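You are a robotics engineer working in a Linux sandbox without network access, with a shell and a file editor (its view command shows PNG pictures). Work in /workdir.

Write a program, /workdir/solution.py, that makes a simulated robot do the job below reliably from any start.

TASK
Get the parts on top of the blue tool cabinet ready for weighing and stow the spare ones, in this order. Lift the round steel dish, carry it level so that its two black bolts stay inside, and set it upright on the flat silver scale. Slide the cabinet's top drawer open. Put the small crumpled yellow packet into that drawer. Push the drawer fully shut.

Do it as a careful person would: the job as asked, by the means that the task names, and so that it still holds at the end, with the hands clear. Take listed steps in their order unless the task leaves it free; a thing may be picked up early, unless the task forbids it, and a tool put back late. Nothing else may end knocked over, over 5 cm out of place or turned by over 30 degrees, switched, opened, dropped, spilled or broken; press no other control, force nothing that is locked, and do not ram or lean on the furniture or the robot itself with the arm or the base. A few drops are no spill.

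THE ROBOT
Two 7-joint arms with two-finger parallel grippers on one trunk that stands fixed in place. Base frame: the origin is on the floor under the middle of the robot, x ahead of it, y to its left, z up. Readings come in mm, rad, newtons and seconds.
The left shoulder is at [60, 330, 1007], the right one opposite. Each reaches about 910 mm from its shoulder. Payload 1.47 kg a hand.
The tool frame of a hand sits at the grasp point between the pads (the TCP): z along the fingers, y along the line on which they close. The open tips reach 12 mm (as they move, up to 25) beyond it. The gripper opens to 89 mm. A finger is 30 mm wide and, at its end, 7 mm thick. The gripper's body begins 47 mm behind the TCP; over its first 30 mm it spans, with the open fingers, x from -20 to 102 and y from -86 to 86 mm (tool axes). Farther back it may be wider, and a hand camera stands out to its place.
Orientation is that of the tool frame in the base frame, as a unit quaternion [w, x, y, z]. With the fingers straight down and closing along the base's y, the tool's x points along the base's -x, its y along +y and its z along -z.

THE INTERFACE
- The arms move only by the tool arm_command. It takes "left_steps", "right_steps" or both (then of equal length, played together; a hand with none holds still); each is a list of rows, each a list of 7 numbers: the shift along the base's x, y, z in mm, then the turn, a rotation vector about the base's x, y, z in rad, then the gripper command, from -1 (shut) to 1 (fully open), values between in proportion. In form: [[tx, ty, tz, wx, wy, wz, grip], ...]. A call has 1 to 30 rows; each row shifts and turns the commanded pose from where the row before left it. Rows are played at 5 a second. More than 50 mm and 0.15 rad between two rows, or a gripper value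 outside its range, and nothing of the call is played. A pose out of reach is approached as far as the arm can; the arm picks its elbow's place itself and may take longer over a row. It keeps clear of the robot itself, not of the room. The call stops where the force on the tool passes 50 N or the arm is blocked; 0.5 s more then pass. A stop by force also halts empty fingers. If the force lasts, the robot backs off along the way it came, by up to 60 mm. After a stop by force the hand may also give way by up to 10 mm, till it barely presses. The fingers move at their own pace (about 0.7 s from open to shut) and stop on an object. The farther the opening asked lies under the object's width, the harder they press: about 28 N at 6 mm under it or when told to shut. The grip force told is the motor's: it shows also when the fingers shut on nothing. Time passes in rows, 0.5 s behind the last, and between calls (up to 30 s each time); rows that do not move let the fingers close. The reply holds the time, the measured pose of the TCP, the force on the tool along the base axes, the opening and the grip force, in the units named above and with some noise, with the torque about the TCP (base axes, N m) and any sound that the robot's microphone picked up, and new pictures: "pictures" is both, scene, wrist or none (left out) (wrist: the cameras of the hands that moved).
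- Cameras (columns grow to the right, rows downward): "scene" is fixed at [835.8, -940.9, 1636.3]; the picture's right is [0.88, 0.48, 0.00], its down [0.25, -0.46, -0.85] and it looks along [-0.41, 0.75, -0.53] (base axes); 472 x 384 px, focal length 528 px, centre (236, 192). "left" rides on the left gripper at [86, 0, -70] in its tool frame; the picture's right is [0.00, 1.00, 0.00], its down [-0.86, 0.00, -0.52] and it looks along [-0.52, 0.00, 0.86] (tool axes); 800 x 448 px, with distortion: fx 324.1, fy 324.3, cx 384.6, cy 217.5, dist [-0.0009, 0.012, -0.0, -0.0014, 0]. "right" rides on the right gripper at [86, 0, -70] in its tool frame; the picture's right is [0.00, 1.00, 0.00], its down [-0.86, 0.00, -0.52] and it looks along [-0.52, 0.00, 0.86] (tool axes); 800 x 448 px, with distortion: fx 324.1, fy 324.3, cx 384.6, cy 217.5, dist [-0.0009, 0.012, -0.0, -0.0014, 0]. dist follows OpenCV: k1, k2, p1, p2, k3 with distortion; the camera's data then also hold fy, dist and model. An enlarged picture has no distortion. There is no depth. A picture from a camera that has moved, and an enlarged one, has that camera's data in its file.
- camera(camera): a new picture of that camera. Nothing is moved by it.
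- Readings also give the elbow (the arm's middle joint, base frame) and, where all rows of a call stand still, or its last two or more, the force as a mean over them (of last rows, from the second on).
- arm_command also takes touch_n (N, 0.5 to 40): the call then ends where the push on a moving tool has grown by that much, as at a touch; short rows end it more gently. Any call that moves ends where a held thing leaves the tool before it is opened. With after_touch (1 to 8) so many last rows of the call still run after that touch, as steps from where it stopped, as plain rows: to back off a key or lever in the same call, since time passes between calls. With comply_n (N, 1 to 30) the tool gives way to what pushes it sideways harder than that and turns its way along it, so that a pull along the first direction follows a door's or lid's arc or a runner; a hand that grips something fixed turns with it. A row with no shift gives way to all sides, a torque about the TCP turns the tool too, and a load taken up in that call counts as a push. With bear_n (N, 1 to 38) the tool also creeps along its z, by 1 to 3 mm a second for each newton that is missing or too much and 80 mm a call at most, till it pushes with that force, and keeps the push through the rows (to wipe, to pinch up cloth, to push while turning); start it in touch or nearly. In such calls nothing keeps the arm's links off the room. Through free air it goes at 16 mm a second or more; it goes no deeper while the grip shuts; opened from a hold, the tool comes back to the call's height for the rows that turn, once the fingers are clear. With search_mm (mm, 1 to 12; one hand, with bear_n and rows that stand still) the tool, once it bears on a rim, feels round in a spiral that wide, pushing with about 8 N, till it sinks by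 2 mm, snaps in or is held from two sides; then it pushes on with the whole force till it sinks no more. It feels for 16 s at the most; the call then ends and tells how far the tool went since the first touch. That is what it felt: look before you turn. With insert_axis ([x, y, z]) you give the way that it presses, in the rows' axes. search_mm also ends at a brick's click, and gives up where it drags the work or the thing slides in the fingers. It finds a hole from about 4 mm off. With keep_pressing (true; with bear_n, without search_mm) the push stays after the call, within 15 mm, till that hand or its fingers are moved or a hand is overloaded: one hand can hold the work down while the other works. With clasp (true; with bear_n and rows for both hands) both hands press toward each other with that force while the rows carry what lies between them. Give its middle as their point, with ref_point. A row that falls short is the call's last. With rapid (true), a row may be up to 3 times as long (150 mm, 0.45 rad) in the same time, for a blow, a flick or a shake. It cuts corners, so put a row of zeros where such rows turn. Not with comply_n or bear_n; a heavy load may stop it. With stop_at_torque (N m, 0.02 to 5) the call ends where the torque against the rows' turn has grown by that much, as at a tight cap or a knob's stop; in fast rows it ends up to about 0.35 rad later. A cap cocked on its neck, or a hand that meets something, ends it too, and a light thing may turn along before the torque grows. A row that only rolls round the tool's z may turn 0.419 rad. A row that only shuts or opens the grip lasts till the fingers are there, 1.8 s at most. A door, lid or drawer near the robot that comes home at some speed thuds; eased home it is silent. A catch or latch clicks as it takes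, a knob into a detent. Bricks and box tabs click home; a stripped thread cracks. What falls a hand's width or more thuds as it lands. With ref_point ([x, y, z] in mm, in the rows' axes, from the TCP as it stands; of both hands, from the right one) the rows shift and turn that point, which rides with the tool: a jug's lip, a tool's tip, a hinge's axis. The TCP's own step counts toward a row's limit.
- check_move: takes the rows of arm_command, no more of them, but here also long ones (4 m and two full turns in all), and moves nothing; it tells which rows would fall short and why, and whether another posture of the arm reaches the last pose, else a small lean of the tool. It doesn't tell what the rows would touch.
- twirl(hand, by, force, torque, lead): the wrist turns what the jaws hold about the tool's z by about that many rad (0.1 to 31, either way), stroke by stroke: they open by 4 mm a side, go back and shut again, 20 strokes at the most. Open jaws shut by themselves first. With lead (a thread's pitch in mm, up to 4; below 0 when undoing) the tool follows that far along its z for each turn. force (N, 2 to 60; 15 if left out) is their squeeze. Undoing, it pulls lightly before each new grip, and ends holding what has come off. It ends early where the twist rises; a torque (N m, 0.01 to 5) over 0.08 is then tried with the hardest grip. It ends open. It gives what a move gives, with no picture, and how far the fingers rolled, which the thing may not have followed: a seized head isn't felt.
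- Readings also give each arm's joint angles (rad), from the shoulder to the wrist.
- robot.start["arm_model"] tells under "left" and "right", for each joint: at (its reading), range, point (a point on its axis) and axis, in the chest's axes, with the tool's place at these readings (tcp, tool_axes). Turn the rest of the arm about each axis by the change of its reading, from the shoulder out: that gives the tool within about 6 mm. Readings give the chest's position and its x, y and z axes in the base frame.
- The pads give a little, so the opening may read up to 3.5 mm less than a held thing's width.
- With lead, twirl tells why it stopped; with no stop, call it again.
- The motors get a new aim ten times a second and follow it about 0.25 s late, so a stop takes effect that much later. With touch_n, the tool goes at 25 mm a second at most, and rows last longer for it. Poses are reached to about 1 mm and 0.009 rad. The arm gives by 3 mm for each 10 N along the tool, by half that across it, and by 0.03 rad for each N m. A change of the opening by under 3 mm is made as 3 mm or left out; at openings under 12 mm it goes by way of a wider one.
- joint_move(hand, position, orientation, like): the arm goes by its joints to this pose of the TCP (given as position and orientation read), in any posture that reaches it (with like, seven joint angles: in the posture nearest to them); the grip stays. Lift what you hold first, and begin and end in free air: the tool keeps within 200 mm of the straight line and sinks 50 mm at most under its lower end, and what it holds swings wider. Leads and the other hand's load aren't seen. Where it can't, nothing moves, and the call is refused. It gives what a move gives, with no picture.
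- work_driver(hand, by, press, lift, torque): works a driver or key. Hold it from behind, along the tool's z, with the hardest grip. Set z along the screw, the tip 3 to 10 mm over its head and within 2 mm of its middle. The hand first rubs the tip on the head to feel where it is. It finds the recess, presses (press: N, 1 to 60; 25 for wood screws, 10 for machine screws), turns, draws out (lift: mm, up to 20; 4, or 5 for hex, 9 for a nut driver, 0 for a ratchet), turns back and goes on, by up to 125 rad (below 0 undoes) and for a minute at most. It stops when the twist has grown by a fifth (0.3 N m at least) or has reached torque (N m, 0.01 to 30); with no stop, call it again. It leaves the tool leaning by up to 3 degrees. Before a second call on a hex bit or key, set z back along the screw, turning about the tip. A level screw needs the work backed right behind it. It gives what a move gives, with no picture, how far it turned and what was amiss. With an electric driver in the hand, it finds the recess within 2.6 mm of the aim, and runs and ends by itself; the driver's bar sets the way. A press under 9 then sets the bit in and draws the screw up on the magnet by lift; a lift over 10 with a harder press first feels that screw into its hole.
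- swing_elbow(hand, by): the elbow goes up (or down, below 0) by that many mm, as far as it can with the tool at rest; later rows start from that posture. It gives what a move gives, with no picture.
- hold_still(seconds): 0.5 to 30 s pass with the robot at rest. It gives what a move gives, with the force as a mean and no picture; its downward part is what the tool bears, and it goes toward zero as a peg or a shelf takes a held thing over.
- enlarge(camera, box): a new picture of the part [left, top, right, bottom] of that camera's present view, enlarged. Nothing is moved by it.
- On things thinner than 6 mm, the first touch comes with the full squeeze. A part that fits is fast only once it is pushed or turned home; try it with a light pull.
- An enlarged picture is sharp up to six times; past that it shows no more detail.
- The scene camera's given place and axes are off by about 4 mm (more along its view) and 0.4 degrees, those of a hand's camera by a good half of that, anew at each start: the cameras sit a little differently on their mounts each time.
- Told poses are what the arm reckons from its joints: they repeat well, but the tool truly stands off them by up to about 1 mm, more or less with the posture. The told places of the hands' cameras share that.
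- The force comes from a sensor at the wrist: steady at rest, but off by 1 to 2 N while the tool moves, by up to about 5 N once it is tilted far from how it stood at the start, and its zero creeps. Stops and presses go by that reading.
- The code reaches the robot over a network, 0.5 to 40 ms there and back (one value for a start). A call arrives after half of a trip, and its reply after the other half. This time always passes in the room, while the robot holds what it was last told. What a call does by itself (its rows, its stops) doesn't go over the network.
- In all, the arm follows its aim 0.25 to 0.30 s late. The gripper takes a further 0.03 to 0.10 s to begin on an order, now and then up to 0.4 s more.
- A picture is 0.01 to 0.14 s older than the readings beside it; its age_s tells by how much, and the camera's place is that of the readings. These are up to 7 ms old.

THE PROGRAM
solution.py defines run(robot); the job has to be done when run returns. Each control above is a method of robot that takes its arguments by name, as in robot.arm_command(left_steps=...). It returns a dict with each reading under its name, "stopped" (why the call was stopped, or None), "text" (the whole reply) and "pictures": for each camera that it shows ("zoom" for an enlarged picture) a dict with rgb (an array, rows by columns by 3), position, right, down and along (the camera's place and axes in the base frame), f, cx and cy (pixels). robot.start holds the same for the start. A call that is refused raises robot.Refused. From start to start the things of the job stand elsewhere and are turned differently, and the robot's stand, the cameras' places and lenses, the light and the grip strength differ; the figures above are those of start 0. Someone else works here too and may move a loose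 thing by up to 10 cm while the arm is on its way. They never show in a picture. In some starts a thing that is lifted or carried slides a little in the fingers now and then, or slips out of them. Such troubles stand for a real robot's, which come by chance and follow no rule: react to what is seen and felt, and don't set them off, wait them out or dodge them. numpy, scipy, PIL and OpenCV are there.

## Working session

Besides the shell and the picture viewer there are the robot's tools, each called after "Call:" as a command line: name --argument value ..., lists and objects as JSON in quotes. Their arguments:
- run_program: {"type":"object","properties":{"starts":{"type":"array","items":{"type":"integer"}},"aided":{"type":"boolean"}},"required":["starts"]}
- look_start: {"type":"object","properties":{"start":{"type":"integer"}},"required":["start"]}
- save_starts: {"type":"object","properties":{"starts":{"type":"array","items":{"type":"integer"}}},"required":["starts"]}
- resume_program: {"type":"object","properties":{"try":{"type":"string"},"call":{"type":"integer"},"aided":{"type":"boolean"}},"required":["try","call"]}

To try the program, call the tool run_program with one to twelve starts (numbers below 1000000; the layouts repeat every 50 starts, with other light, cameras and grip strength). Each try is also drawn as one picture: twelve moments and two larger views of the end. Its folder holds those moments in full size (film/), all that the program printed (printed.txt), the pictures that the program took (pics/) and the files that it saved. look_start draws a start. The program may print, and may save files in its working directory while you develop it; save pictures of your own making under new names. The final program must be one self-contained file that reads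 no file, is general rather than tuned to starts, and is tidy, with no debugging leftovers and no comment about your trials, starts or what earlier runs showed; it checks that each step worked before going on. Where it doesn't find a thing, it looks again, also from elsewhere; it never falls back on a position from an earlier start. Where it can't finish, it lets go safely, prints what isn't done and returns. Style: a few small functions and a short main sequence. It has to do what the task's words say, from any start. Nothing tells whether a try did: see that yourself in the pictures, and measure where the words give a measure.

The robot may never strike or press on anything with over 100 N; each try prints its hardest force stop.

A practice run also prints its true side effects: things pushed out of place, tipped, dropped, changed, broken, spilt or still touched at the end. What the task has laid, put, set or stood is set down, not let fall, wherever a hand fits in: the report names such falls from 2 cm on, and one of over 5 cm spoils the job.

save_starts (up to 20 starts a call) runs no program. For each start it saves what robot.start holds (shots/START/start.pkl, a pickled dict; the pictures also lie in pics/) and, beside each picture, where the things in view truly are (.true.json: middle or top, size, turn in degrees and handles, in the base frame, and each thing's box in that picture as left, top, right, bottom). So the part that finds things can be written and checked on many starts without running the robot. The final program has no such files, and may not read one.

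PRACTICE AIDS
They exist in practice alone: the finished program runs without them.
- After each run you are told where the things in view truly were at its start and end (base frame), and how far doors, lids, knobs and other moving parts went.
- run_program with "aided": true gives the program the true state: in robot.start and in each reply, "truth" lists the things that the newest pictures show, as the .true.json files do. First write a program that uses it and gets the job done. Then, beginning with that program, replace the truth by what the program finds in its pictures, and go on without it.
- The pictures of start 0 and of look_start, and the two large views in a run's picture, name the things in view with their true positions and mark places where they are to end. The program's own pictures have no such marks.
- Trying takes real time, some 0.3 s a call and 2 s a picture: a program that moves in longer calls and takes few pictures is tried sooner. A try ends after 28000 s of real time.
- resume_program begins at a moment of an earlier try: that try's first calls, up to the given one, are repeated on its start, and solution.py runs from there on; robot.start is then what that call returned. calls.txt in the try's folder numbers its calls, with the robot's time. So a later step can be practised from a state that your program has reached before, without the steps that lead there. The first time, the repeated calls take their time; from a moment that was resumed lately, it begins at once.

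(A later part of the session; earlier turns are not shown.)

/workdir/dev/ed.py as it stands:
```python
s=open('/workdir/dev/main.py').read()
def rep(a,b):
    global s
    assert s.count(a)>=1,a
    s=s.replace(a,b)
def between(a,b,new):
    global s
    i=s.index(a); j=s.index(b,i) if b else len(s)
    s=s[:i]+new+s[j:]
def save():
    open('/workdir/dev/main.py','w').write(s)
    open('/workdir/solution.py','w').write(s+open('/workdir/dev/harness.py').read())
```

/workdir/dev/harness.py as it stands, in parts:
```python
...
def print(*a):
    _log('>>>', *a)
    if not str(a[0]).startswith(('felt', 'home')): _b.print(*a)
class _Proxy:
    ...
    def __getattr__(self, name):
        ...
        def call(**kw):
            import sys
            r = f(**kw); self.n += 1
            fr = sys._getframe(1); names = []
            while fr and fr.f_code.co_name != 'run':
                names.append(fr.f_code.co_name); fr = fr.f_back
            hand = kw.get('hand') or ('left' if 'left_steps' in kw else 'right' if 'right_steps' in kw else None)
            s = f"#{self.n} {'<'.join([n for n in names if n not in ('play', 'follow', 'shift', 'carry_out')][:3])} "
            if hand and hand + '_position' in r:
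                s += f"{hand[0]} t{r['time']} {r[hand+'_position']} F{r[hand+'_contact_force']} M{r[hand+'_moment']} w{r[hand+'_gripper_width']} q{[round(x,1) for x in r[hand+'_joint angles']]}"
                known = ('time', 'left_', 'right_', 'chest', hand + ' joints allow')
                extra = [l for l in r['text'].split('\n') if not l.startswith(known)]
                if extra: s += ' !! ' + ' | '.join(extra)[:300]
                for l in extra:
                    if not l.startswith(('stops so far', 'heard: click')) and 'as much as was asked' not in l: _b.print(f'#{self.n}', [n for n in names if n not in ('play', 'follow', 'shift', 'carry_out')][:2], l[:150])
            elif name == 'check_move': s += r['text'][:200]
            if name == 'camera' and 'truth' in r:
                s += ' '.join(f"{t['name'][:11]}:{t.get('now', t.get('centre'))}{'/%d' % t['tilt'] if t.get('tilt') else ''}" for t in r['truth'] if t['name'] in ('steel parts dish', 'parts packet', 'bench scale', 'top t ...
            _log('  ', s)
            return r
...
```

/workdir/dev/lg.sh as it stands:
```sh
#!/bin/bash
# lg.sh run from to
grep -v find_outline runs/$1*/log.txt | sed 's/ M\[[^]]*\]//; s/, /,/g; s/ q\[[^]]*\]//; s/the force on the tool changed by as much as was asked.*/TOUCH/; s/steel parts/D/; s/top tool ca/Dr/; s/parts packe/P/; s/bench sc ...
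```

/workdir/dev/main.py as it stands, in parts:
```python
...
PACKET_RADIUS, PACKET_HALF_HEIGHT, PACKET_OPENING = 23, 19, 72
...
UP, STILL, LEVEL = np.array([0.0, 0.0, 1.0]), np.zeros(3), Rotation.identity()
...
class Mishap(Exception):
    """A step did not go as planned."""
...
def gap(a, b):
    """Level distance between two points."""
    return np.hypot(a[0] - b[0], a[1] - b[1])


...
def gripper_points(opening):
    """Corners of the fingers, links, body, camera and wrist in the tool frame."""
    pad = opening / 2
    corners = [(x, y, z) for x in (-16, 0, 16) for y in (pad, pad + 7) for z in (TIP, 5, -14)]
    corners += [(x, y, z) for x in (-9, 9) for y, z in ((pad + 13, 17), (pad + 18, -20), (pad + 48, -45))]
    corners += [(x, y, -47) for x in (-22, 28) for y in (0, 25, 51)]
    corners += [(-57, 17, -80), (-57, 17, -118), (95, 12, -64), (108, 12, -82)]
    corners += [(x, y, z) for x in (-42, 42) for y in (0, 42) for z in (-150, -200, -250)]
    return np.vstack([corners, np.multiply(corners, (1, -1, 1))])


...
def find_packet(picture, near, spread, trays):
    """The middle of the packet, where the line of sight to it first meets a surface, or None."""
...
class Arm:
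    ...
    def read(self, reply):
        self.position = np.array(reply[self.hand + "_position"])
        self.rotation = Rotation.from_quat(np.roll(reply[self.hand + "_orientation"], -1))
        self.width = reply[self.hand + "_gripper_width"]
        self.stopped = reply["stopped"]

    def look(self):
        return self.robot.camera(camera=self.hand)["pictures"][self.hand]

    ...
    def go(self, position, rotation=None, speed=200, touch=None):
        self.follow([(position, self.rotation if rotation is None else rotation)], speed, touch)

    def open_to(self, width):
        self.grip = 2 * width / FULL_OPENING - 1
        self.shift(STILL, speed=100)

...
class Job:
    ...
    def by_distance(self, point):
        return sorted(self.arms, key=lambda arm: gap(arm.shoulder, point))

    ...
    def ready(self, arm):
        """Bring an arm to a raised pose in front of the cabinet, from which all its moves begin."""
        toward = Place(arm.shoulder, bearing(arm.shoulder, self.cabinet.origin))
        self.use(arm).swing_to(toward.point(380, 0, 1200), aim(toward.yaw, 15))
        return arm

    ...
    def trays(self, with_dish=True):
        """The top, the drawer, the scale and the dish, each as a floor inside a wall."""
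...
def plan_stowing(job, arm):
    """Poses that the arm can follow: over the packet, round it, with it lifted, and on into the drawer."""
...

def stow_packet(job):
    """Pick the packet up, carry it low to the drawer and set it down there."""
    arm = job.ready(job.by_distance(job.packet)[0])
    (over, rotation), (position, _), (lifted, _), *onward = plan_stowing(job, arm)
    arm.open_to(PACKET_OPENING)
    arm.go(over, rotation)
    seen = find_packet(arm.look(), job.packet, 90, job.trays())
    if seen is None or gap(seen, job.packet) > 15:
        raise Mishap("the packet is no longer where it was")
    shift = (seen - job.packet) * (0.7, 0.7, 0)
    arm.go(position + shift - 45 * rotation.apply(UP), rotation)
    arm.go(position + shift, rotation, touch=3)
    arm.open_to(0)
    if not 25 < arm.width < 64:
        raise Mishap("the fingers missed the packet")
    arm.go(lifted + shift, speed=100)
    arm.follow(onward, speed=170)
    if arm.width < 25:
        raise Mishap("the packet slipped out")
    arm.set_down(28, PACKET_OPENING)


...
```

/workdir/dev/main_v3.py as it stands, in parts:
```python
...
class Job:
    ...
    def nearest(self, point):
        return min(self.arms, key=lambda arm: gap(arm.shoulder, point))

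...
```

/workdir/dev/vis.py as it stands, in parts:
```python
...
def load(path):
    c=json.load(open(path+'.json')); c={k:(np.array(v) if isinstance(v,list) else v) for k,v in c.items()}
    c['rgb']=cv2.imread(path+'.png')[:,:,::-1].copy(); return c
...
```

```bash
cd /workdir; grep -v find_outline runs/023_start77/log.txt | awk '/#6[0-9] /{f=1} f' | head -48 | cut -c1-330 | sed 's/ M\[[^]]*\]//; s/, /,/g'; echo; dev/lg.sh 023_start83 50 92 170
```

```text
   #60 swing_to<park<use r t96.8 [223.4,-616.6,1220.6] F[0.3,0.0,-0.1] w88.8 q[-1.1,-0.4,0.0,1.7,0.0,1.8,-0.0]
   #61 swing_to<ready<stow_packet l t99.1 [360.6,98.0,1199.8] F[0.1,-0.1,-0.2] w45.2 q[0.3,-0.5,0.2,1.9,0.1,1.5,-0.1]
     = packet_berth ([ 437.4 -185.3  884. ],z[ 0.59 -0.39 -0.71] x[ 0.59 -0.39  0.71])
     = low_route ([ 896.9  227.4 1018. ],[ 759.5  210.  1018. ],[ 553.5  210.  1018. ],[ 437.4 -185.3 1018. ])
   #62 can_follow<plan_stowing<stow_packet every row is in reach
   #63 open_to<stow_packet l t101.0 [360.5,98.0,1199.9] F[0.0,0.0,-0.2] w72.4 q[0.3,-0.5,0.2,1.9,0.1,1.5,-0.1]
   #64 go<stow_packet l t104.7 [848.2,234.1,1041.4] F[-0.2,0.0,0.0] w72.4 q[0.1,0.6,0.0,1.3,-0.0,0.4,0.0]
   #65 look<stow_packet steel parts:[743.0,78.0,995.0] top tool ca:297.7 parts packe:[914.0,153.0,979.0] bench scale:[760.0,80.0,969.0]
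     = find_packet [911.5 161.6 979. ]
>>> Looking again: the packet is no longer where it was.
   #66 back_off<let_go l t106.0 [816.8,237.9,1073.4] F[-0.2,-0.2,-0.3] w72.4 q[0.1,0.5,0.0,1.4,-0.0,0.4,0.0]
   #67 rise<let_go l t107.1 [816.4,237.9,1140.1] F[-0.2,0.1,-0.3] w72.4 q[0.1,0.5,0.0,1.3,-0.0,0.6,0.0]
   #68 swing_to<park<use l t110.0 [225.1,615.8,1219.8] F[0.0,0.0,-0.2] w72.4 q[-1.1,-0.4,0.0,1.7,0.0,1.8,-0.0]
   #69 swing_to<view<survey r t111.8 [503.4,-50.2,1300.0] F[0.3,-0.8,0.3] w88.8 q[-0.1,-0.3,0.7,1.7,-0.3,1.0,0.7]
   #70 look<view<survey steel parts:[743.0,78.0,995.0] top tool ca:297.7 parts packe:[915.0,141.0,979.0] bench scale:[760.0,80.0,969.0]
     = find_scale Place([758.5  79.5],0.00)
     = find_dish [742.5  78.  969. ]/0
     = find_dish [744.   76.5 978. ]/0
     = find_dish [744.   76.5 978. ]/0
     = find_bolts n=934
     = find_packet [911.7 138.3 979. ]
   #71 swing_to<park<use r t115.6 [225.5,-615.2,1220.2] F[0.5,-0.3,-0.2] w88.8 q[-1.1,-0.4,0.0,1.7,0.0,1.8,-0.0]
   #72 swing_to<ready<stow_packet l t117.9 [361.3,97.8,1200.3] F[-0.1,0.0,0.0] w72.4 q[0.3,-0.5,0.2,1.9,0.1,1.5,-0.1]
     = packet_berth ([ 438.7 -182.1  882.4],z[ 0.49 -0.66 -0.57] x[ 0.34 -0.46  0.82])
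     = low_route ([ 902.1  140.5 1022.4],[ 762.7 -110.  1022.4],[ 553.5 -110.  1022.4],[ 438.7 -182.1 1022.4])
   #73 can_follow<plan_stowing<stow_packet every row is in reach
   #74 open_to<stow_packet l t120.2 [361.2,97.7,1200.2] F[-0.2,0.1,-0.3] w72.4 q[0.3,-0.5,0.2,1.9,0.1,1.5,-0.1]
   #75 go<stow_packet l t123.7 [845.4,154.0,1030.7] F[-0.1,0.2,-0.6] w72.4 q[0.2,0.7,0.0,1.4,-0.1,0.1,0.0]
   #76 look<stow_packet steel parts:[743.0,78.0,995.0] top tool ca:297.7 parts packe:[915.0,141.0,979.0] bench scale:[760.0,80.0,969.0]
     = find_packet [912.9 143.  979. ]
   #77 go<stow_packet l t124.8 [866.9,152.0,1016.6] F[-0.1,0.1,-0.6] w72.4 q[0.2,0.8,0.0,1.3,-0.1,0.1,0.0]
   #78 go<stow_packet l t127.3 [903.7,143.4,990.0] F[0.0,0.2,-0.4] w72.4 q[0.2,1.0,0.0,1.0,-0.1,0.2,0.0]
   #79 open_to<stow_packet l t129.0 [903.4,143.8,990.0] F[-0.1,0.1,-0.4] w43.6 q[0.2,1.0,0.0,1.0,-0.1,0.2,0.0]
   #80 go<stow_packet l t130.0 [903.0,143.7,1023.6] F[0.1,0.1,-0.8] w43.6 q[0.2,0.9,0.0,1.0,-0.0,0.3,0.0]
   #81 stow_packet l t136.0 [439.1,-182.1,900.0] F[-0.1,0.2,-0.5] w43.6 q[1.4,0.5,-0.6,2.2,-0.4,-0.5,0.5]
   #82 set_down<stow_packet l t137.7 [447.3,-181.7,896.5] F[-0.1,0.0,-0.9] w43.6 q[1.4,0.5,-0.6,2.2,-0.4,-0.6,0.5] !! the left wrist leant on something,up to 56 N | hardest press of base,trunk or arm so far: 55 N | stops so far: 1 | stopped in row 7 (left hand): the arm was blocked (hand on som
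   #83 open_to<set_down<stow_packet l t138.7 [445.1,-182.9,897.1] F[-0.3,0.0,-0.4] w72.0 q[1.4,0.5,-0.6,2.2,-0.4,-0.6,0.5] !! the left wrist leant on something,up to 17 N | hardest press of base,trunk or arm so far: 55 N | stops so far: 1
   #84 back_off<set_down<stow_packet l t140.2 [412.0,-139.8,932.4] F[-0.4,0.0,-0.6] w72.0 q[1.5,0.3,-0.7,2.4,-0.3,-0.5,0.4] !! the left wrist leant on something,up to 5 N | hardest press of base,trunk or arm so far: 55 N | stops so far: 1
   #85 rise<park<use l t142.9 [412.4,-139.6,1140.1] F[-0.3,0.2,-0.9] w72.0 q[0.6,-0.2,0.3,2.2,0.2,0.1,-0.1] !! hardest press of base,trunk or arm so far: 55 N | stops so far: 1
   #86 swing_to<park<use l t145.8 [224.4,615.8,1220.0] F[0.0,-0.1,-0.1] w72.0 q[-1.1,-0.4,0.0,1.7,0.0,1.8,-0.0] !! hardest press of base,trunk or arm so far: 55 N | stops so far: 1
   #87 swing_to<view<survey r t148.4 [503.3,-50.9,1299.9] F[0.3,-0.8,-0.2] w88.8 q[-0.1,-0.3,0.7,1.7,-0.3,1.0,0.7] !! hardest press of base,trunk or arm so far: 55 N | stops so far: 1
   #88 look<view<survey steel parts:[743.0,78.0,995.0] top tool ca:294.4 parts packe:[456.0,-193.0,871.0] bench scale:[760.0,80.0,969.0]
     = find_scale Place([760.  78.],0.00)
     = find_dish [744.5  80.  969. ]/0
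     = find_dish [743.  77. 978.]/0
     = find_dish [743.  77. 978.]/0
     = find_bolts n=953
     = find_packet [ 454.6 -193.1  871. ]

#50 look<view<survey D:[545.0,-441.0,995.0] Dr:150.4 P:[675.0,-371.0,979.0] S:[562.0,-449.0,969.0]
= find_scale Place([ 555.6 -448.6],-44.90)
= find_dish [ 545.6 -443.1  969. ]/0
= find_dish [ 536.6 -443.1  978. ]/0
= find_dish [ 536.6 -443.1  978. ]/0
= find_bolts n=837
= find_packet [ 661.1 -368.8  979. ]
#51 swing_to<ready<stow_packet r t95.9 [430.2,-418.8,1200.1] F[0.1,-0.2,0.3] w88.9
= packet_berth ([ 454.5 -233.5  882.6],z[ 0.25  0.06 -0.97] x[ 0.93 -0.29  0.22])
= low_route ([ 661.1 -368.8 1017. ],[ 599.2 -303.3 1017. ],[ 503.5 -207.9 1017. ],[ 454.5 -233.5 1017. ])
#52 can_follow<plan_stowing<stow_packet every row is in reach
#53 open_to<stow_packet r t98.6 [429.5,-418.0,1200.3] F[0.0,0.0,0.3] w71.5
#54 go<stow_packet r t100.8 [661.2,-369.5,1058.6] F[-0.2,0.0,0.0] w71.5
#55 look<stow_packet D:[545.0,-441.0,995.0] Dr:150.4 P:[675.0,-371.0,979.0] S:[562.0,-449.0,969.0]
= find_packet [ 676.1 -370.5  979. ]
>>> Looking again: the packet is no longer where it was.
#56 rise<let_go r t102.4 [641.0,-368.3,1142.1] F[0.2,-0.1,0.2] w71.5
#57 swing_to<view<survey r t105.0 [284.6,-356.8,1300.1] F[0.3,-0.3,0.5] w71.5
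#58 open_to<view<survey r t105.9 [284.7,-356.9,1300.2] F[0.4,-0.4,0.5] w88.9
#59 look<view<survey D:[545.0,-441.0,995.0] Dr:150.4 P:[675.0,-371.0,979.0] S:[562.0,-449.0,969.0]
= find_scale Place([ 555.6 -448.6],-44.28)
= find_dish [ 545.6 -443.1  969. ]/0
= find_dish [ 536.6 -443.1  978. ]/0
= find_dish [ 536.6 -443.1  978. ]/0
= find_bolts n=845
= find_packet [ 661.2 -368.9  979. ]
#60 swing_to<ready<stow_packet r t109.2 [430.3,-418.5,1199.8] F[0.2,-0.2,0.5] w88.9
= packet_berth ([ 454.5 -233.5  882.6],z[ 0.25  0.06 -0.97] x[ 0.93 -0.29  0.22])
= low_route ([ 661.2 -368.9 1017. ],[ 599.2 -303.3 1017. ],[ 503.5 -207.9 1017. ],[ 454.5 -233.5 1017. ])
#61 can_follow<plan_stowing<stow_packet every row is in reach
#62 open_to<stow_packet r t112.3 [429.8,-418.2,1200.2] F[0.2,-0.2,0.4] w71.5
#63 go<stow_packet r t114.6 [661.3,-369.6,1060.6] F[0.3,-0.1,0.6] w71.5
#64 look<stow_packet D:[545.0,-441.0,995.0] Dr:150.4 P:[675.0,-371.0,979.0] S:[562.0,-449.0,969.0]
= find_packet [ 676.3 -370.6  979. ]
>>> Looking again: the packet is no longer where it was.
#65 rise<let_go r t116.1 [640.7,-368.1,1140.9] F[0.0,0.2,0.4] w71.5
#66 swing_to<view<survey r t118.7 [284.0,-357.2,1299.4] F[0.4,-0.2,0.3] w71.5
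#67 open_to<view<survey r t119.6 [284.2,-356.9,1299.6] F[0.4,-0.3,0.3] w88.9
#68 look<view<survey D:[545.0,-441.0,995.0] Dr:150.4 P:[675.0,-371.0,979.0] S:[562.0,-449.0,969.0]
= find_scale Place([ 555.6 -448.6],-44.90)
= find_dish [ 545.6 -443.1  969. ]/0
= find_dish [ 535.1 -443.1  978. ]/0
= find_dish [ 535.1 -443.1  978. ]/0
= find_bolts n=836
= find_packet [ 661.2 -368.8  979. ]
#69 swing_to<ready<stow_packet r t122.7 [430.0,-418.3,1200.1] F[0.1,-0.2,0.3] w88.9
= packet_berth ([ 454.5 -233.5  882.6],z[ 0.25  0.06 -0.97] x[ 0.93 -0.29  0.22])
= low_route ([ 661.2 -368.8 1017. ],[ 599.2 -303.3 1017. ],[ 503.5 -207.9 1017. ],[ 454.5 -233.5 1017. ])
#70 can_follow<plan_stowing<stow_packet every row is in reach
#71 open_to<stow_packet r t125.3 [429.9,-418.3,1200.2] F[0.2,0.0,0.2] w71.5
#72 go<stow_packet r t127.7 [660.9,-368.7,1060.7] F[0.0,0.1,0.4] w71.5
#73 look<stow_packet D:[545.0,-441.0,995.0] Dr:150.4 P:[675.0,-371.0,979.0] S:[562.0,-449.0,969.0]
= find_packet [ 676.1 -370.6  979. ]
#74 go<stow_packet r t128.7 [671.2,-370.3,1035.4] F[0.2,0.0,0.2] w71.5
#75 go<stow_packet r t131.3 [671.8,-370.3,991.2] F[0.1,0.0,0.4] w71.5
#76 open_to<stow_packet r t132.8 [671.9,-369.9,992.3] F[0.0,-0.3,2.7] w43.9
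#77 go<stow_packet r t133.8 [671.3,-370.2,1016.1] F[-0.1,-0.2,0.0] w43.9
#78 stow_packet r t137.8 [455.1,-232.8,901.2] F[0.0,-0.2,0.1] w43.9
#79 set_down<stow_packet r t139.4 [455.1,-232.7,888.4] F[0.3,0.0,0.3] w43.9 !! stopped in row 5 (right hand): TOUCH
#80 open_to<set_down<stow_packet r t140.3 [455.1,-232.7,888.3] F[0.3,-0.1,0.4] w71.5
#81 back_off<set_down<stow_packet r t141.7 [438.9,-236.5,951.7] F[0.1,-0.3,0.2] w71.5
#82 rise<use<view r t143.5 [439.2,-237.2,1140.1] F[0.2,0.1,0.2] w71.5
#83 swing_to<view<survey r t148.4 [284.1,-356.6,1299.9] F[0.4,-0.3,0.4] w71.5
#84 open_to<view<survey r t149.4 [284.4,-356.6,1299.7] F[0.2,-0.3,0.5] w88.4
#85 look<view<survey D:[545.0,-441.0,995.0] Dr:150.4 P:[464.0,-231.0,871.0] S:[562.0,-449.0,969.0]
= find_scale Place([ 555.6 -448.6],-44.90)
= find_dish [ 537.6 -441.1  969. ]/0
= find_dish [ 534.6 -442.6  978. ]/0
= find_dish [ 534.6 -442.6  978. ]/0
= find_bolts n=854
= find_packet None
>>> joint_move refused
#86 swing_to<view<locate_packet r t152.1 [284.5,-357.0,1299.7] F[0.1,-0.1,0.3] w88.4
#87 look<view<locate_packet D:[545.0,-441.0,995.0] Dr:150.4 P:[464.0,-231.0,871.0] S:[562.0,-449.0,969.0]
= find_packet [ 456.7 -233.3  871. ]
>>> joint_move refused
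#88 swing_to<view<measure_drawer r t153.0 [284.5,-357.1,1299.3] F[0.2,-0.1,0.3] w88.4 !! right hand out of reach,approached as far as the arm can: row 1 (row 1: joint 5,6
#89 look<view<measure_drawer D:[545.0,-441.0,995.0] Dr:150.4 P:[464.0,-231.0,871.0] S:[562.0,-449.0,969.0]
= find_drawer 150.00
= find_tools n=302
#90 swing_to<ready<shut_drawer r t158.4 [429.0,-418.7,1199.7] F[0.2,-0.1,0.2] w88.4
#91 open_to<shut_drawer r t159.7 [429.2,-418.4,1199.7] F[0.0,0.2,0.1] w0.0
#92 go<shut_drawer r t162.5 [304.3,-136.2,998.2] F[0.0,-0.2,0.1] w0.0
```

View /workdir/runs/023_start77/film.png

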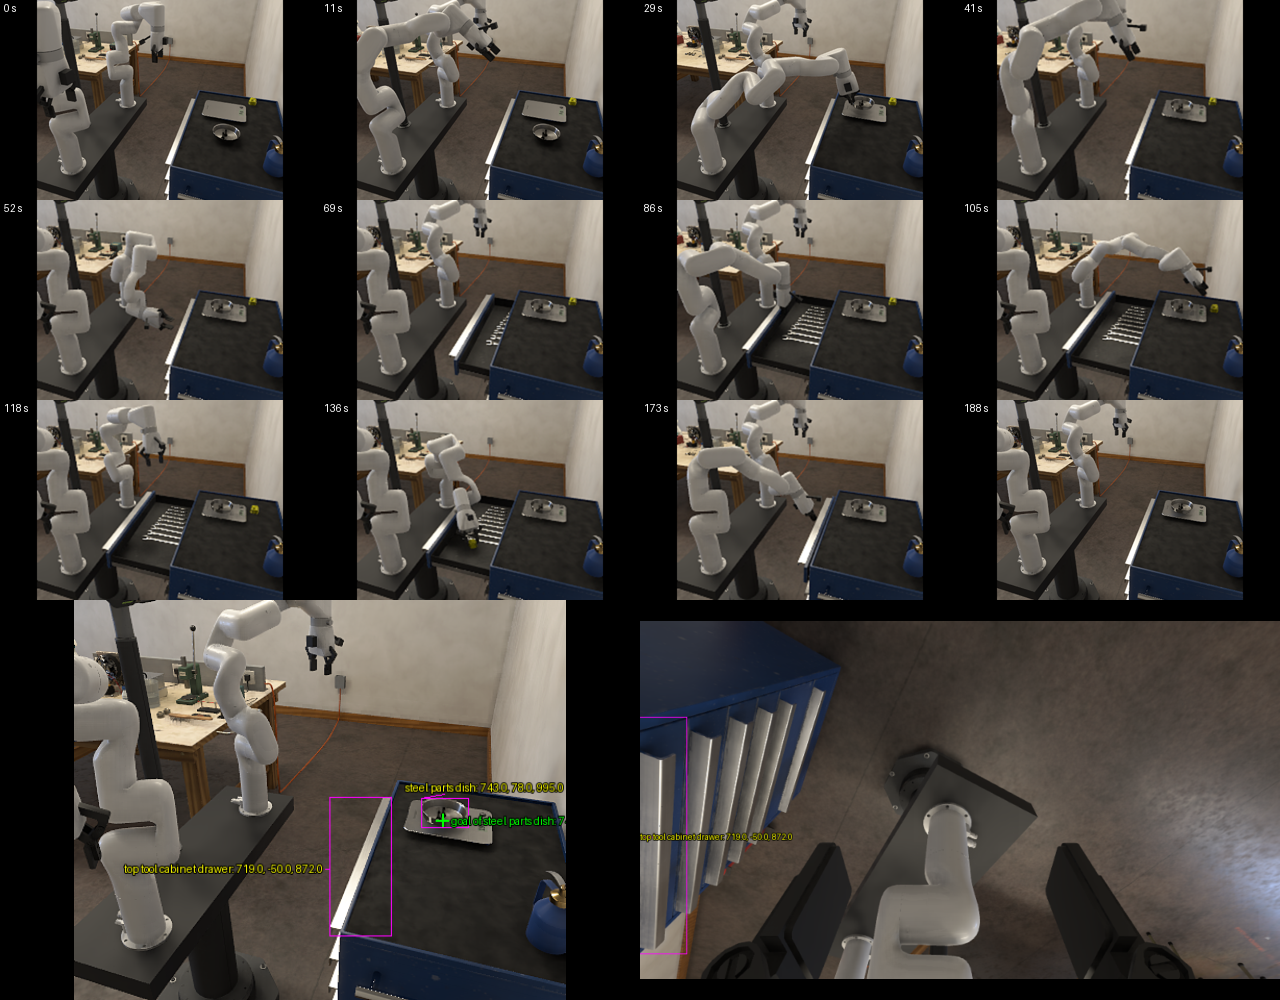

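```bash
cd /workdir; grep -E "#(7[89]|8[0-9]|90) " runs/023_start83/log.txt | cut -c1-200 | sed 's/ M\[[^]]*\]//; s/ F\[[^]]*\]//; s/, /,/g'; ls shots | head -3; python3 - <<'EOF'
import pickle,numpy as np,glob
from scipy.spatial.transform import Rotation as R
s=pickle.load(open(sorted(glob.glob('/workdir/shots/*/start.pkl'))[0],'rb'))
m=s['arm_model']['left']
def fk(q):
    pts=np.array(m['point'],float); ax=np.array(m['axis'],float); tcp=np.array(m['tcp'],float); T=np.array(m['tool_axes'],float)
    for i in range(7):
        r=R.from_rotvec(ax[i]*(q[i]-m['at'][i])); p=pts[i].copy()
        pts[i+1:]=r.apply(pts[i+1:]-p)+p if i<6 else pts[i+1:]; ax[i+1:]=r.apply(ax[i+1:]) if i<6 else ax[i+1:]
        tcp=r.apply(tcp-p)+p; T=r.apply(T)
    return pts+s['chest position'],ax,tcp+s['chest position'],T
p,a,t,T=fk([1.4,0.5,-0.6,2.2,-0.4,-0.57,0.5])
print(p.round(0),t.round(0)); print(((p-t)@T.T).round(0))
EOF
```

```text
   #78 stow_packet r t137.8 [455.1,-232.8,901.2] w43.9 q[-0.3,-0.3,0.6,2.6,0.3,0.6,0.3]
   #79 set_down<stow_packet r t139.4 [455.1,-232.7,888.4] w43.9 q[-0.3,-0.3,0.6,2.6,0.3,0.5,0.3] !! stopped in row 5 (right hand): the force on the tool ch
   #80 open_to<set_down<stow_packet r t140.3 [455.1,-232.7,888.3] w71.5 q[-0.3,-0.3,0.6,2.6,0.3,0.5,0.3]
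   #81 back_off<set_down<stow_packet r t141.7 [438.9,-236.5,951.7] w71.5 q[-0.3,-0.5,0.5,2.6,0.3,0.8,0.3]
   #82 rise<use<view r t143.5 [439.2,-237.2,1140.1] w71.5 q[-0.3,-0.5,0.4,2.1,0.3,1.3,0.3]
   #83 swing_to<view<survey r t148.4 [284.1,-356.6,1299.9] w71.5 q[-0.1,-0.5,0.4,1.7,2.6,-1.5,-2.2]
   #84 open_to<view<survey r t149.4 [284.4,-356.6,1299.7] w88.4 q[-0.1,-0.5,0.4,1.7,2.6,-1.5,-2.2]
   #85 look<view<survey steel parts:[545.0,-441.0,995.0] top tool ca:150.4 parts packe:[464.0,-231.0,871.0] bench scale:[562.0,-449.0,969.0]
   #86 swing_to<view<locate_packet r t152.1 [284.5,-357.0,1299.7] w88.4 q[-0.7,-0.5,0.5,1.4,3.1,-1.7,-2.6]
   #87 look<view<locate_packet steel parts:[545.0,-441.0,995.0] top tool ca:150.4 parts packe:[464.0,-231.0,871.0] bench scale:[562.0,-449.0,969.0]
   #88 swing_to<view<measure_drawer r t153.0 [284.5,-357.1,1299.3] w88.4 q[-0.7,-0.5,0.5,1.4,3.1,-1.7,-2.6] !! right hand out of reach,approached as far
   #89 look<view<measure_drawer steel parts:[545.0,-441.0,995.0] top tool ca:150.4 parts packe:[464.0,-231.0,871.0] bench scale:[562.0,-449.0,969.0]
   #90 swing_to<ready<shut_drawer r t158.4 [429.0,-418.7,1199.7] w88.4 q[-0.6,-0.5,0.2,1.9,0.1,1.5,-0.1]
0
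1
10
[[  60.  330. 1007.]
 [  60.  330. 1007.]
 [  84.  192. 1264.]
 [ 120.  159. 1243.]
 [ 327.   26.  994.]
 [ 327.   26.  994.]
 [ 365.  -92.  998.]] [ 440. -195.  920.]
[[-265.    8. -597.]
 [-265.    8. -597.]
 [  22.   60. -625.]
 [  29.   50. -574.]
 [ -67.  -36. -247.]
 [ -67.  -36. -247.]
 [   0.    0. -150.]]
```

```bash
cd /workdir/dev; cat > /tmp/e.py <<'EOF'
import sys; sys.path.insert(0,'/workdir/dev')
from ed import *
rep('''    corners += [(x, y, z) for x in (-42, 42) for y in (0, 42) for z in (-150, -200, -250)]
''','''    corners += [(x, y, z) for x in (-42, 42) for y in (0, 42) for z in (-150, -200)]
    corners += [(radius * np.cos(angle), radius * np.sin(angle), z) for angle in np.linspace(0, np.pi, 9)
                for radius, z in ((100, -200), (122, -220), (126, -250), (110, -290))]
''')
rep('''"""Corners of the fingers, links, body, camera and wrist in the tool frame."""''',
    '''"""Corners of the fingers, links, body and camera, and the wrist's sweep, in the tool frame."""''')
between('def stow_packet(job):','    arm.go(position + shift - 45','''def hover_over_packet(job, arm):
    """Go to the start of the planned way; plan anew while a close look finds the packet elsewhere.

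    Returns the way and the small shift that centres it on the packet.
    """
    for _ in range(3):
        way = plan_stowing(job, job.ready(arm))
        arm.open_to(PACKET_OPENING)
        arm.go(*way[0])
        seen = find_packet(arm.look(), job.packet, 130, job.trays())
        if seen is None:
            break
        if gap(seen, job.packet) < 12:
            return way, (seen - job.packet) * (0.7, 0.7, 0)
        job.packet = seen
    raise Mishap("the packet is no longer where it was")


def stow_packet(job):
    """Pick the packet up, carry it low to the drawer and set it down there."""
    arm = job.by_distance(job.packet)[0]
    (_, (position, rotation), (lifted, _), *onward), shift = hover_over_packet(job, arm)
''')
save()
EOF
python3 /tmp/e.py; sed -n '/^def hover_over/,/^def packet_is_stowed/p' main.py; cat x_plan.py
```

```text
def hover_over_packet(job, arm):
    """Go to the start of the planned way; plan anew while a close look finds the packet elsewhere.

    Returns the way and the small shift that centres it on the packet.
    """
    for _ in range(3):
        way = plan_stowing(job, job.ready(arm))
        arm.open_to(PACKET_OPENING)
        arm.go(*way[0])
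        seen = find_packet(arm.look(), job.packet, 130, job.trays())
        if seen is None:
            break
        if gap(seen, job.packet) < 12:
            return way, (seen - job.packet) * (0.7, 0.7, 0)
        job.packet = seen
    raise Mishap("the packet is no longer where it was")


def stow_packet(job):
    """Pick the packet up, carry it low to the drawer and set it down there."""
    arm = job.by_distance(job.packet)[0]
    (_, (position, rotation), (lifted, _), *onward), shift = hover_over_packet(job, arm)
    arm.go(position + shift - 45 * rotation.apply(UP), rotation)
    arm.go(position + shift, rotation, touch=3)
    arm.open_to(0)
    if not 25 < arm.width < 64:
        raise Mishap("the fingers missed the packet")
    arm.go(lifted + shift, speed=100)
    arm.follow(onward, speed=170)
    if arm.width < 25:
        raise Mishap("the packet slipped out")
    arm.set_down(28, PACKET_OPENING)


def packet_is_stowed(job):

def run(robot):
    job = Job(robot)
    find_cabinet(job)
    survey(job)
    cab = job.cabinet
    count = [0]
    follow = Arm.can_follow
    def counted(self, poses):
        count[0] += 1
        return follow(self, poses)
    Arm.can_follow = counted
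    dish0 = job.dish
    job.dish, job.drawer = Dish(job.pan(), LEVEL), job.drawer_room()
    job.tools = np.vstack([cab.point(np.arange(122 + (v + 77) * 0.14, 322, 4) - job.drawer, v, 857) for v in np.linspace(-77, 270, 9)])
    for v in (150, 245, 275, 305):
        out = []
        for u in range(70, 470, 35):
            job.packet = cab.point(u, v, 979)
            if job.scale.outside(SCALE, job.packet) < 22:
                out.append('  -  '); continue
            arm = job.nearest(job.packet)
            if job.arm is not arm or arm.position[2] > 1250: job.ready(arm)
            count[0] = 0
            try:
                way = plan_stowing(job, arm)
                out.append('%2d/%d' % (way[1][0][2] - 979, count[0]))
            except Mishap:
                out.append('X%d/%d' % (gap(arm.shoulder, job.packet), count[0]))
        _b.print(v, *out)
```

```bash
cd /workdir/dev; python3 - <<'EOF'
s=open('x_plan.py').read()
s=s.replace('job.nearest(job.packet)','job.by_distance(job.packet)[0]')
s=s.replace("out.append('%2d/%d' % (way[1][0][2] - 979, count[0]))","tilt = np.degrees(np.arccos(np.clip((way[-1][1] * way[1][1].inv()).apply(UP)[2], -1, 1))); pitch = np.degrees(np.arccos(np.clip(-way[1][1].apply(UP)[2], -1, 1)))\n                out.append('%d/%d/p%dt%d' % (way[1][0][2] - 979, count[0], round(pitch), round(tilt)))")
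s=s.replace("range(70, 470, 35)","range(245, 470, 35)").replace("(150, 245, 275, 305)","(150, 200, 245, 300)")
open('x_plan.py','w').write(s)
EOF
cat main.py x_plan.py harness.py > ../solution.py
```

```text
(no output)
```

Call:
run_program --starts '[77,84,56,62,65,58,60,83,78]' --aided true

```text
start 77: the program ran to its end; ended at 35 s after 20 calls; force stops 0; side effects: none; picture: runs/024_start77/film.png
truly, at the start (base frame, mm): steel parts dish middle [780.0, -130.0, 977.0], turned 90.0 degrees; bench scale pan top [742.0, 80.0, 978.0], turned 90.0 degrees; top tool cabinet drawer middle [719.0, -50.0, 872.0], slid to 0.0 (shut 0.0, open 375.0); parts packet middle [908.0, 230.0, 979.0], turned -7.0 degrees
truly, at the end (base frame, mm): steel parts dish middle [780.0, -130.0, 977.0], turned 90.0 degrees; bench scale pan top [742.0, 80.0, 978.0], turned 90.0 degrees; top tool cabinet drawer middle [719.0, -50.0, 872.0], slid to 0.0 (shut 0.0, open 375.0); parts packet middle [908.0, 230.0, 979.0], turned -7.0 degrees
truly, parts that move: top tool cabinet drawer slides from 0 (shut) to 375 (open) mm: 0 at the start, 0 to 0 on the way, 0 at the end
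150   -     -     -   19/1/p55t0 X908/0 X942/0 X976/0
200   -     -     -   12/1/p45t0 13/1/p65t0 X931/0 X965/0
245 21/1/p30t0 23/1/p30t0 20/1/p45t0 12/1/p45t0 11/1/p55t0 X923/0 X958/0
300 19/1/p30t15 20/1/p30t7 12/1/p65t0 12/1/p65t0 20/1/p55t10 X917/0 X951/0

start 84: the program ran to its end; ended at 38 s after 20 calls; force stops 0; side effects: none; picture: runs/024_start84/film.png
truly, at the start (base frame, mm): steel parts dish middle [787.0, -180.0, 977.0], turned 90.0 degrees; bench scale pan top [749.0, 30.0, 978.0], turned 90.0 degrees; top tool cabinet drawer middle [719.0, -100.0, 872.0], slid to 0.0 (shut 0.0, open 375.0); parts packet middle [810.0, 167.0, 979.0], turned -52.0 degrees
truly, at the end (base frame, mm): steel parts dish middle [787.0, -180.0, 977.0], turned 90.0 degrees; bench scale pan top [749.0, 30.0, 978.0], turned 90.0 degrees; top tool cabinet drawer middle [719.0, -100.0, 872.0], slid to 0.0 (shut 0.0, open 375.0); parts packet middle [810.0, 167.0, 979.0], turned -52.0 degrees
truly, parts that move: top tool cabinet drawer slides from 0 (shut) to 375 (open) mm: 0 at the start, 0 to 0 on the way, 0 at the end
150   -     -     -   18/1/p65t10 X919/0 X953/0 X986/0
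200   -     -     -   17/1/p55t10 18/1/p65t10 X939/0 X973/0
245 18/1/p30t0 16/1/p55t0 16/1/p55t0 12/1/p45t0 9/1/p65t10 X929/0 X963/0
300 13/1/p55t0 13/1/p55t0 13/1/p55t0 12/1/p65t10 20/1/p55t10 X919/0 X954/0

start 56: the program ran to its end; ended at 46 s after 26 calls; force stops 0; side effects: none; picture: runs/024_start56/film.png
truly, at the start (base frame, mm): steel parts dish middle [728.0, -180.0, 977.0], turned 90.0 degrees; bench scale pan top [690.0, 30.0, 978.0], turned 90.0 degrees; top tool cabinet drawer middle [669.0, -100.0, 872.0], slid to 0.0 (shut 0.0, open 375.0); parts packet middle [850.0, 206.0, 979.0], turned 165.0 degrees; bench scale middle [708.0, 30.0, 969.0], turned 90.0 degrees
truly, at the end (base frame, mm): steel parts dish middle [728.0, -180.0, 977.0], turned 90.0 degrees; bench scale pan top [690.0, 30.0, 978.0], turned 90.0 degrees; top tool cabinet drawer middle [669.0, -100.0, 872.0], slid to 0.0 (shut 0.0, open 375.0); parts packet middle [850.0, 206.0, 979.0], turned 165.0 degrees; bench scale middle [708.0, 30.0, 969.0], turned 90.0 degrees
truly, parts that move: top tool cabinet drawer slides from 0 (shut) to 375 (open) mm: 0 at the start, 0 to 0 on the way, 0 at the end
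150   -     -     -   12/1/p45t0 11/1/p55t0 22/1/p65t10 X938/0
200   -     -     -   12/1/p45t0 12/1/p45t0 11/1/p55t0 X924/0
245 17/1/p15t0 15/1/p30t7 12/1/p45t0 12/1/p45t0 12/1/p45t0 11/1/p55t0 X914/0
300 17/1/p15t0 19/1/p15t0 13/1/p55t0 13/1/p55t0 12/1/p65t10 20/1/p55t10 18/1/p65t10

start 62: the program ran to its end; ended at 48 s after 27 calls; force stops 0; side effects: none; picture: runs/024_start62/film.png
truly, at the start (base frame, mm): steel parts dish middle [662.0, -230.0, 977.0], turned 90.0 degrees; bench scale pan top [627.0, -20.0, 978.0], turned 90.0 degrees; top tool cabinet drawer middle [669.0, -150.0, 872.0], slid to 0.0 (shut 0.0, open 375.0); parts packet middle [661.0, 112.0, 979.0], turned -7.0 degrees; black bolt middle [651.0, -241.0, 978.0], turned 92.0 degrees; black bolt middle [662.0, -217.0, 978.0], turned 92.0 degrees; bench scale middle [645.0, -20.0, 969.0], turned 90.0 degrees
truly, at the end (base frame, mm): steel parts dish middle [662.0, -230.0, 977.0], turned 90.0 degrees; bench scale pan top [627.0, -20.0, 978.0], turned 90.0 degrees; top tool cabinet drawer middle [669.0, -150.0, 872.0], slid to 0.0 (shut 0.0, open 375.0); parts packet middle [661.0, 112.0, 979.0], turned -7.0 degrees; bench scale middle [645.0, -20.0, 969.0], turned 90.0 degrees
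truly, parts that move: top tool cabinet drawer slides from 0 (shut) to 375 (open) mm: 0 at the start, 0 to 0 on the way, 0 at the end
150   -   13/1/p30t0 12/1/p45t0 12/1/p45t0 9/1/p65t0 X924/0 X957/0
200   -   13/1/p30t0 12/1/p45t0 12/1/p45t0 11/1/p55t0 X908/0 X941/0
245 17/1/p15t0 13/1/p30t0 13/1/p30t0 12/1/p45t0 12/1/p45t0 9/1/p65t10 X929/0
300 17/1/p15t0 13/1/p55t0 13/1/p55t0 13/1/p55t0 12/1/p65t10 20/1/p55t10 X917/0

start 65: the program ran to its end; ended at 48 s after 29 calls; force stops 0; side effects: none; picture: runs/024_start65/film.png
truly, at the start (base frame, mm): steel parts dish middle [673.0, -80.0, 977.0], turned 90.0 degrees; bench scale pan top [635.0, 130.0, 978.0], turned 90.0 degrees; top tool cabinet drawer middle [669.0, 0.0, 872.0], slid to 0.0 (shut 0.0, open 375.0); parts packet middle [718.0, 304.0, 979.0], turned 36.0 degrees; bench scale middle [653.0, 130.0, 969.0], turned 90.0 degrees
truly, at the end (base frame, mm): steel parts dish middle [673.0, -80.0, 977.0], turned 90.0 degrees; bench scale pan top [635.0, 130.0, 978.0], turned 90.0 degrees; top tool cabinet drawer middle [669.0, 0.0, 872.0], slid to 0.0 (shut 0.0, open 375.0); parts packet middle [718.0, 304.0, 979.0], turned 36.0 degrees; bench scale middle [653.0, 130.0, 969.0], turned 90.0 degrees; black bolt middle [673.0, -67.0, 978.0], turned 92.0 degrees; black bolt middle [662.0, -92.0, 978.0], turned 92.0 degrees; bench scale tare button middle [739.0, 185.0, 979.0], slid to -0.0 (shut 0.0, open 2.0)
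truly, parts that move: top tool cabinet drawer slides from 0 (shut) to 375 (open) mm: 0 at the start, 0 to 0 on the way, 0 at the end; bench scale tare button slides from 0 (shut) to 2 (open) mm: -0 at the start, -0 to -0 on the way, -0 at the end
150   -     -   13/1/p30t0 12/1/p45t0 12/1/p45t0 11/1/p55t0 X910/0
200   -     -   13/1/p30t0 13/1/p30t0 12/1/p45t0 11/1/p55t0 12/1/p65t0
245 15/1/p15t0 12/1/p15t4 13/1/p30t0 13/1/p30t0 12/1/p45t0 12/1/p45t0 9/1/p65t10
300 17/1/p15t15 19/1/p15t4 20/1/p30t7 20/1/p30t0 20/1/p45t0 20/1/p45t0 18/1/p65t0

start 58: the program ran to its end; ended at 78 s after 32 calls; force stops 0; side effects: none; picture: runs/024_start58/film.png
truly, at the start (base frame, mm): steel parts dish middle [526.0, 413.0, 977.0], turned 135.0 degrees; bench scale pan top [351.0, 535.0, 978.0], turned 135.0 degrees; top tool cabinet drawer middle [473.0, 473.0, 872.0], slid to 0.0 (shut 0.0, open 375.0); parts packet middle [337.0, 742.0, 979.0], turned 64.0 degrees; bench scale middle [363.0, 547.0, 969.0], turned 135.0 degrees; black bolt middle [517.0, 422.0, 978.0], turned 137.0 degrees; black bolt middle [527.0, 397.0, 978.0], turned 137.0 degrees; bench scale tare button middle [385.0, 647.0, 979.0], slid to -0.0 (shut 0.0, open 2.0)
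truly, at the end (base frame, mm): steel parts dish middle [526.0, 413.0, 977.0], turned 135.0 degrees; bench scale pan top [351.0, 535.0, 978.0], turned 135.0 degrees; top tool cabinet drawer middle [473.0, 473.0, 872.0], slid to 0.0 (shut 0.0, open 375.0); parts packet middle [337.0, 742.0, 979.0], turned 64.0 degrees; black bolt middle [527.0, 397.0, 978.0], turned 137.0 degrees; black bolt middle [517.0, 422.0, 978.0], turned 137.0 degrees; bench scale middle [363.0, 547.0, 969.0], turned 135.0 degrees; bench scale tare button middle [385.0, 647.0, 979.0], slid to -0.0 (shut 0.0, open 2.0); oil can middle [788.0, 434.0, 1053.0], turned 155.0 degrees; second tool cabinet drawer middle [473.0, 473.0, 779.0], slid to 0.0 (shut 0.0, open 375.0)
truly, parts that move: top tool cabinet drawer slides from 0 (shut) to 375 (open) mm: 0 at the start, 0 to 0 on the way, 0 at the end; bench scale tare button slides from 0 (shut) to 2 (open) mm: -0 at the start, -0 to -0 on the way, -0 at the end; second tool cabinet drawer slides from 0 (shut) to 375 (open) mm: 0 at the start, 0 to 0 on the way, 0 at the end
150   -   12/1/p0t15 12/1/p0t15 12/1/p0t15 12/1/p0t15 12/1/p15t4 12/1/p15t4
200   -   12/1/p0t15 12/1/p0t15 12/1/p0t15 12/1/p0t15 12/1/p15t4 12/1/p15t4
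245 12/1/p0t15 12/1/p0t15 12/1/p0t15 12/1/p0t15 12/1/p0t15 12/1/p15t0 12/1/p15t4
300 12/1/p0t15 12/1/p0t15 12/1/p0t15 12/1/p0t15 12/1/p0t15 17/1/p15t0 19/1/p15t4

start 60: the program ran to its end; ended at 47 s after 27 calls; force stops 0; side effects: none; picture: runs/024_start60/film.png
truly, at the start (base frame, mm): steel parts dish middle [502.0, -615.0, 977.0], turned 45.0 degrees; bench scale pan top [624.0, -440.0, 978.0], turned 45.0 degrees; top tool cabinet drawer middle [508.0, -509.0, 872.0], slid to 0.0 (shut 0.0, open 375.0); parts packet middle [837.0, -521.0, 979.0], turned 79.0 degrees; black bolt middle [486.0, -616.0, 978.0], turned 47.0 degrees; black bolt middle [511.0, -606.0, 978.0], turned 47.0 degrees; bench scale middle [636.0, -453.0, 969.0], turned 45.0 degrees
truly, at the end (base frame, mm): steel parts dish middle [502.0, -615.0, 977.0], turned 45.0 degrees; bench scale pan top [624.0, -440.0, 978.0], turned 45.0 degrees; top tool cabinet drawer middle [508.0, -509.0, 872.0], slid to 0.0 (shut 0.0, open 375.0); parts packet middle [837.0, -521.0, 979.0], turned 79.0 degrees; bench scale middle [636.0, -453.0, 969.0], turned 45.0 degrees; black bolt middle [511.0, -606.0, 978.0], turned 47.0 degrees; black bolt middle [486.0, -616.0, 978.0], turned 47.0 degrees; bench scale tare button middle [736.0, -475.0, 979.0], slid to -0.0 (shut 0.0, open 2.0); second tool cabinet drawer middle [508.0, -509.0, 779.0], slid to 0.0 (shut 0.0, open 375.0)
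truly, parts that move: top tool cabinet drawer slides from 0 (shut) to 375 (open) mm: 0 at the start, 0 to 0 on the way, 0 at the end; bench scale tare button slides from 0 (shut) to 2 (open) mm: -0 at the start, -0 to -0 on the way, -0 at the end; second tool cabinet drawer slides from 0 (shut) to 375 (open) mm: 0 at the start, 0 to 0 on the way, 0 at the end
150   -     -     -     -   13/1/p30t7 13/1/p30t7 13/1/p30t7
200   -     -     -   12/1/p15t4 13/1/p30t7 13/1/p30t7 12/1/p45t17
245 12/1/p15t4 12/1/p15t4 12/1/p15t4 13/1/p30t7 13/1/p30t7 12/1/p45t17 12/1/p45t17
300 12/1/p15t4 13/1/p30t7 13/1/p30t7 12/1/p45t17 13/1/p45t17 13/1/p45t17 20/1/p55t10

start 83: the program ran to its end; ended at 55 s after 28 calls; force stops 0; side effects: none; picture: runs/024_start83/film.png
truly, at the start (base frame, mm): steel parts dish middle [428.0, -612.0, 977.0], turned 45.0 degrees; bench scale pan top [549.0, -436.0, 978.0], turned 45.0 degrees; top tool cabinet drawer middle [438.0, -509.0, 872.0], slid to 0.0 (shut 0.0, open 375.0); parts packet middle [675.0, -371.0, 979.0], turned 157.0 degrees; black bolt middle [437.0, -603.0, 978.0], turned 47.0 degrees; black bolt middle [412.0, -612.0, 978.0], turned 47.0 degrees; bench scale middle [562.0, -449.0, 969.0], turned 45.0 degrees; bench scale tare button middle [662.0, -471.0, 979.0], slid to -0.0 (shut 0.0, open 2.0)
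truly, at the end (base frame, mm): steel parts dish middle [428.0, -612.0, 977.0], turned 45.0 degrees; bench scale pan top [549.0, -436.0, 978.0], turned 45.0 degrees; top tool cabinet drawer middle [438.0, -509.0, 872.0], slid to 0.0 (shut 0.0, open 375.0); parts packet middle [675.0, -371.0, 979.0], turned 157.0 degrees; bench scale middle [562.0, -449.0, 969.0], turned 45.0 degrees; black bolt middle [437.0, -603.0, 978.0], turned 47.0 degrees; black bolt middle [412.0, -612.0, 978.0], turned 47.0 degrees; bench scale tare button middle [662.0, -471.0, 979.0], slid to -0.0 (shut 0.0, open 2.0); second tool cabinet drawer middle [438.0, -509.0, 779.0], slid to 0.0 (shut 0.0, open 375.0)
truly, parts that move: top tool cabinet drawer slides from 0 (shut) to 375 (open) mm: 0 at the start, 0 to 0 on the way, 0 at the end; bench scale tare button slides from 0 (shut) to 2 (open) mm: -0 at the start, -0 to -0 on the way, -0 at the end; second tool cabinet drawer slides from 0 (shut) to 375 (open) mm: 0 at the start, 0 to 0 on the way, 0 at the end
150   -     -     -   12/1/p15t4 12/1/p15t4 12/1/p15t4 13/1/p30t7
200   -     -     -   12/1/p15t4 12/1/p15t4 12/1/p15t4 13/1/p30t7
245 12/1/p0t0 12/1/p0t0 12/1/p15t4 12/1/p15t4 12/1/p15t4 13/1/p30t7 13/1/p30t7
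300 12/1/p15t4 12/1/p15t4 12/1/p15t4 16/1/p15t0 13/1/p30t7 12/1/p45t17 20/1/p45t15

start 78: the program ran to its end; ended at 62 s after 28 calls; force stops 0; side effects: none; picture: runs/024_start78/film.png
truly, at the start (base frame, mm): steel parts dish middle [647.0, 392.0, 977.0], turned 135.0 degrees; bench scale pan top [472.0, 514.0, 978.0], turned 135.0 degrees; top tool cabinet drawer middle [544.0, 402.0, 872.0], slid to 0.0 (shut 0.0, open 375.0); parts packet middle [301.0, 578.0, 979.0], turned -141.0 degrees; bench scale middle [484.0, 527.0, 969.0], turned 135.0 degrees; black bolt middle [638.0, 401.0, 978.0], turned 137.0 degrees; bench scale tare button middle [506.0, 626.0, 979.0], slid to -0.0 (shut 0.0, open 2.0); black bolt middle [648.0, 377.0, 978.0], turned 137.0 degrees; second tool cabinet drawer middle [544.0, 402.0, 779.0], slid to 0.0 (shut 0.0, open 375.0)
truly, at the end (base frame, mm): steel parts dish middle [647.0, 392.0, 977.0], turned 135.0 degrees; bench scale pan top [472.0, 514.0, 978.0], turned 135.0 degrees; top tool cabinet drawer middle [544.0, 402.0, 872.0], slid to 0.0 (shut 0.0, open 375.0); parts packet middle [301.0, 578.0, 979.0], turned -141.0 degrees; black bolt middle [648.0, 377.0, 978.0], turned 137.0 degrees; black bolt middle [638.0, 401.0, 978.0], turned 137.0 degrees; bench scale middle [484.0, 527.0, 969.0], turned 135.0 degrees; bench scale tare button middle [506.0, 626.0, 979.0], slid to -0.0 (shut 0.0, open 2.0); second tool cabinet drawer middle [544.0, 402.0, 779.0], slid to 0.0 (shut 0.0, open 375.0)
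truly, parts that move: top tool cabinet drawer slides from 0 (shut) to 375 (open) mm: 0 at the start, 0 to 0 on the way, 0 at the end; bench scale tare button slides from 0 (shut) to 2 (open) mm: -0 at the start, -0 to -0 on the way, -0 at the end; second tool cabinet drawer slides from 0 (shut) to 375 (open) mm: 0 at the start, 0 to 0 on the way, 0 at the end
150   -     -     -   12/1/p0t15 12/1/p0t15 12/1/p15t4 12/1/p15t4
200   -     -     -   12/1/p0t15 12/1/p0t15 12/1/p15t4 12/1/p15t4
245 12/1/p0t0 12/1/p0t0 12/1/p0t15 12/1/p0t15 12/1/p0t15 12/1/p15t4 12/1/p15t4
300 12/1/p0t15 12/1/p0t15 12/1/p0t15 12/1/p0t15 12/1/p0t15 18/1/p15t4 19/1/p15t4
```

```bash
cd /workdir/dev; sed -i "s/('stops so far', 'heard: click')/('stops so far', 'heard: click', 'hardest press')/" harness.py; python3 -c "from ed import *; save()"; grep -c "x_plan\|count\[0\]" ../solution.py; grep -n "def hover_over_packet\|wrist's sweep" ../solution.py
```

```text
0
93:    """Corners of the fingers, links, body and camera, and the wrist's sweep, in the tool frame."""
720:def hover_over_packet(job, arm):
```

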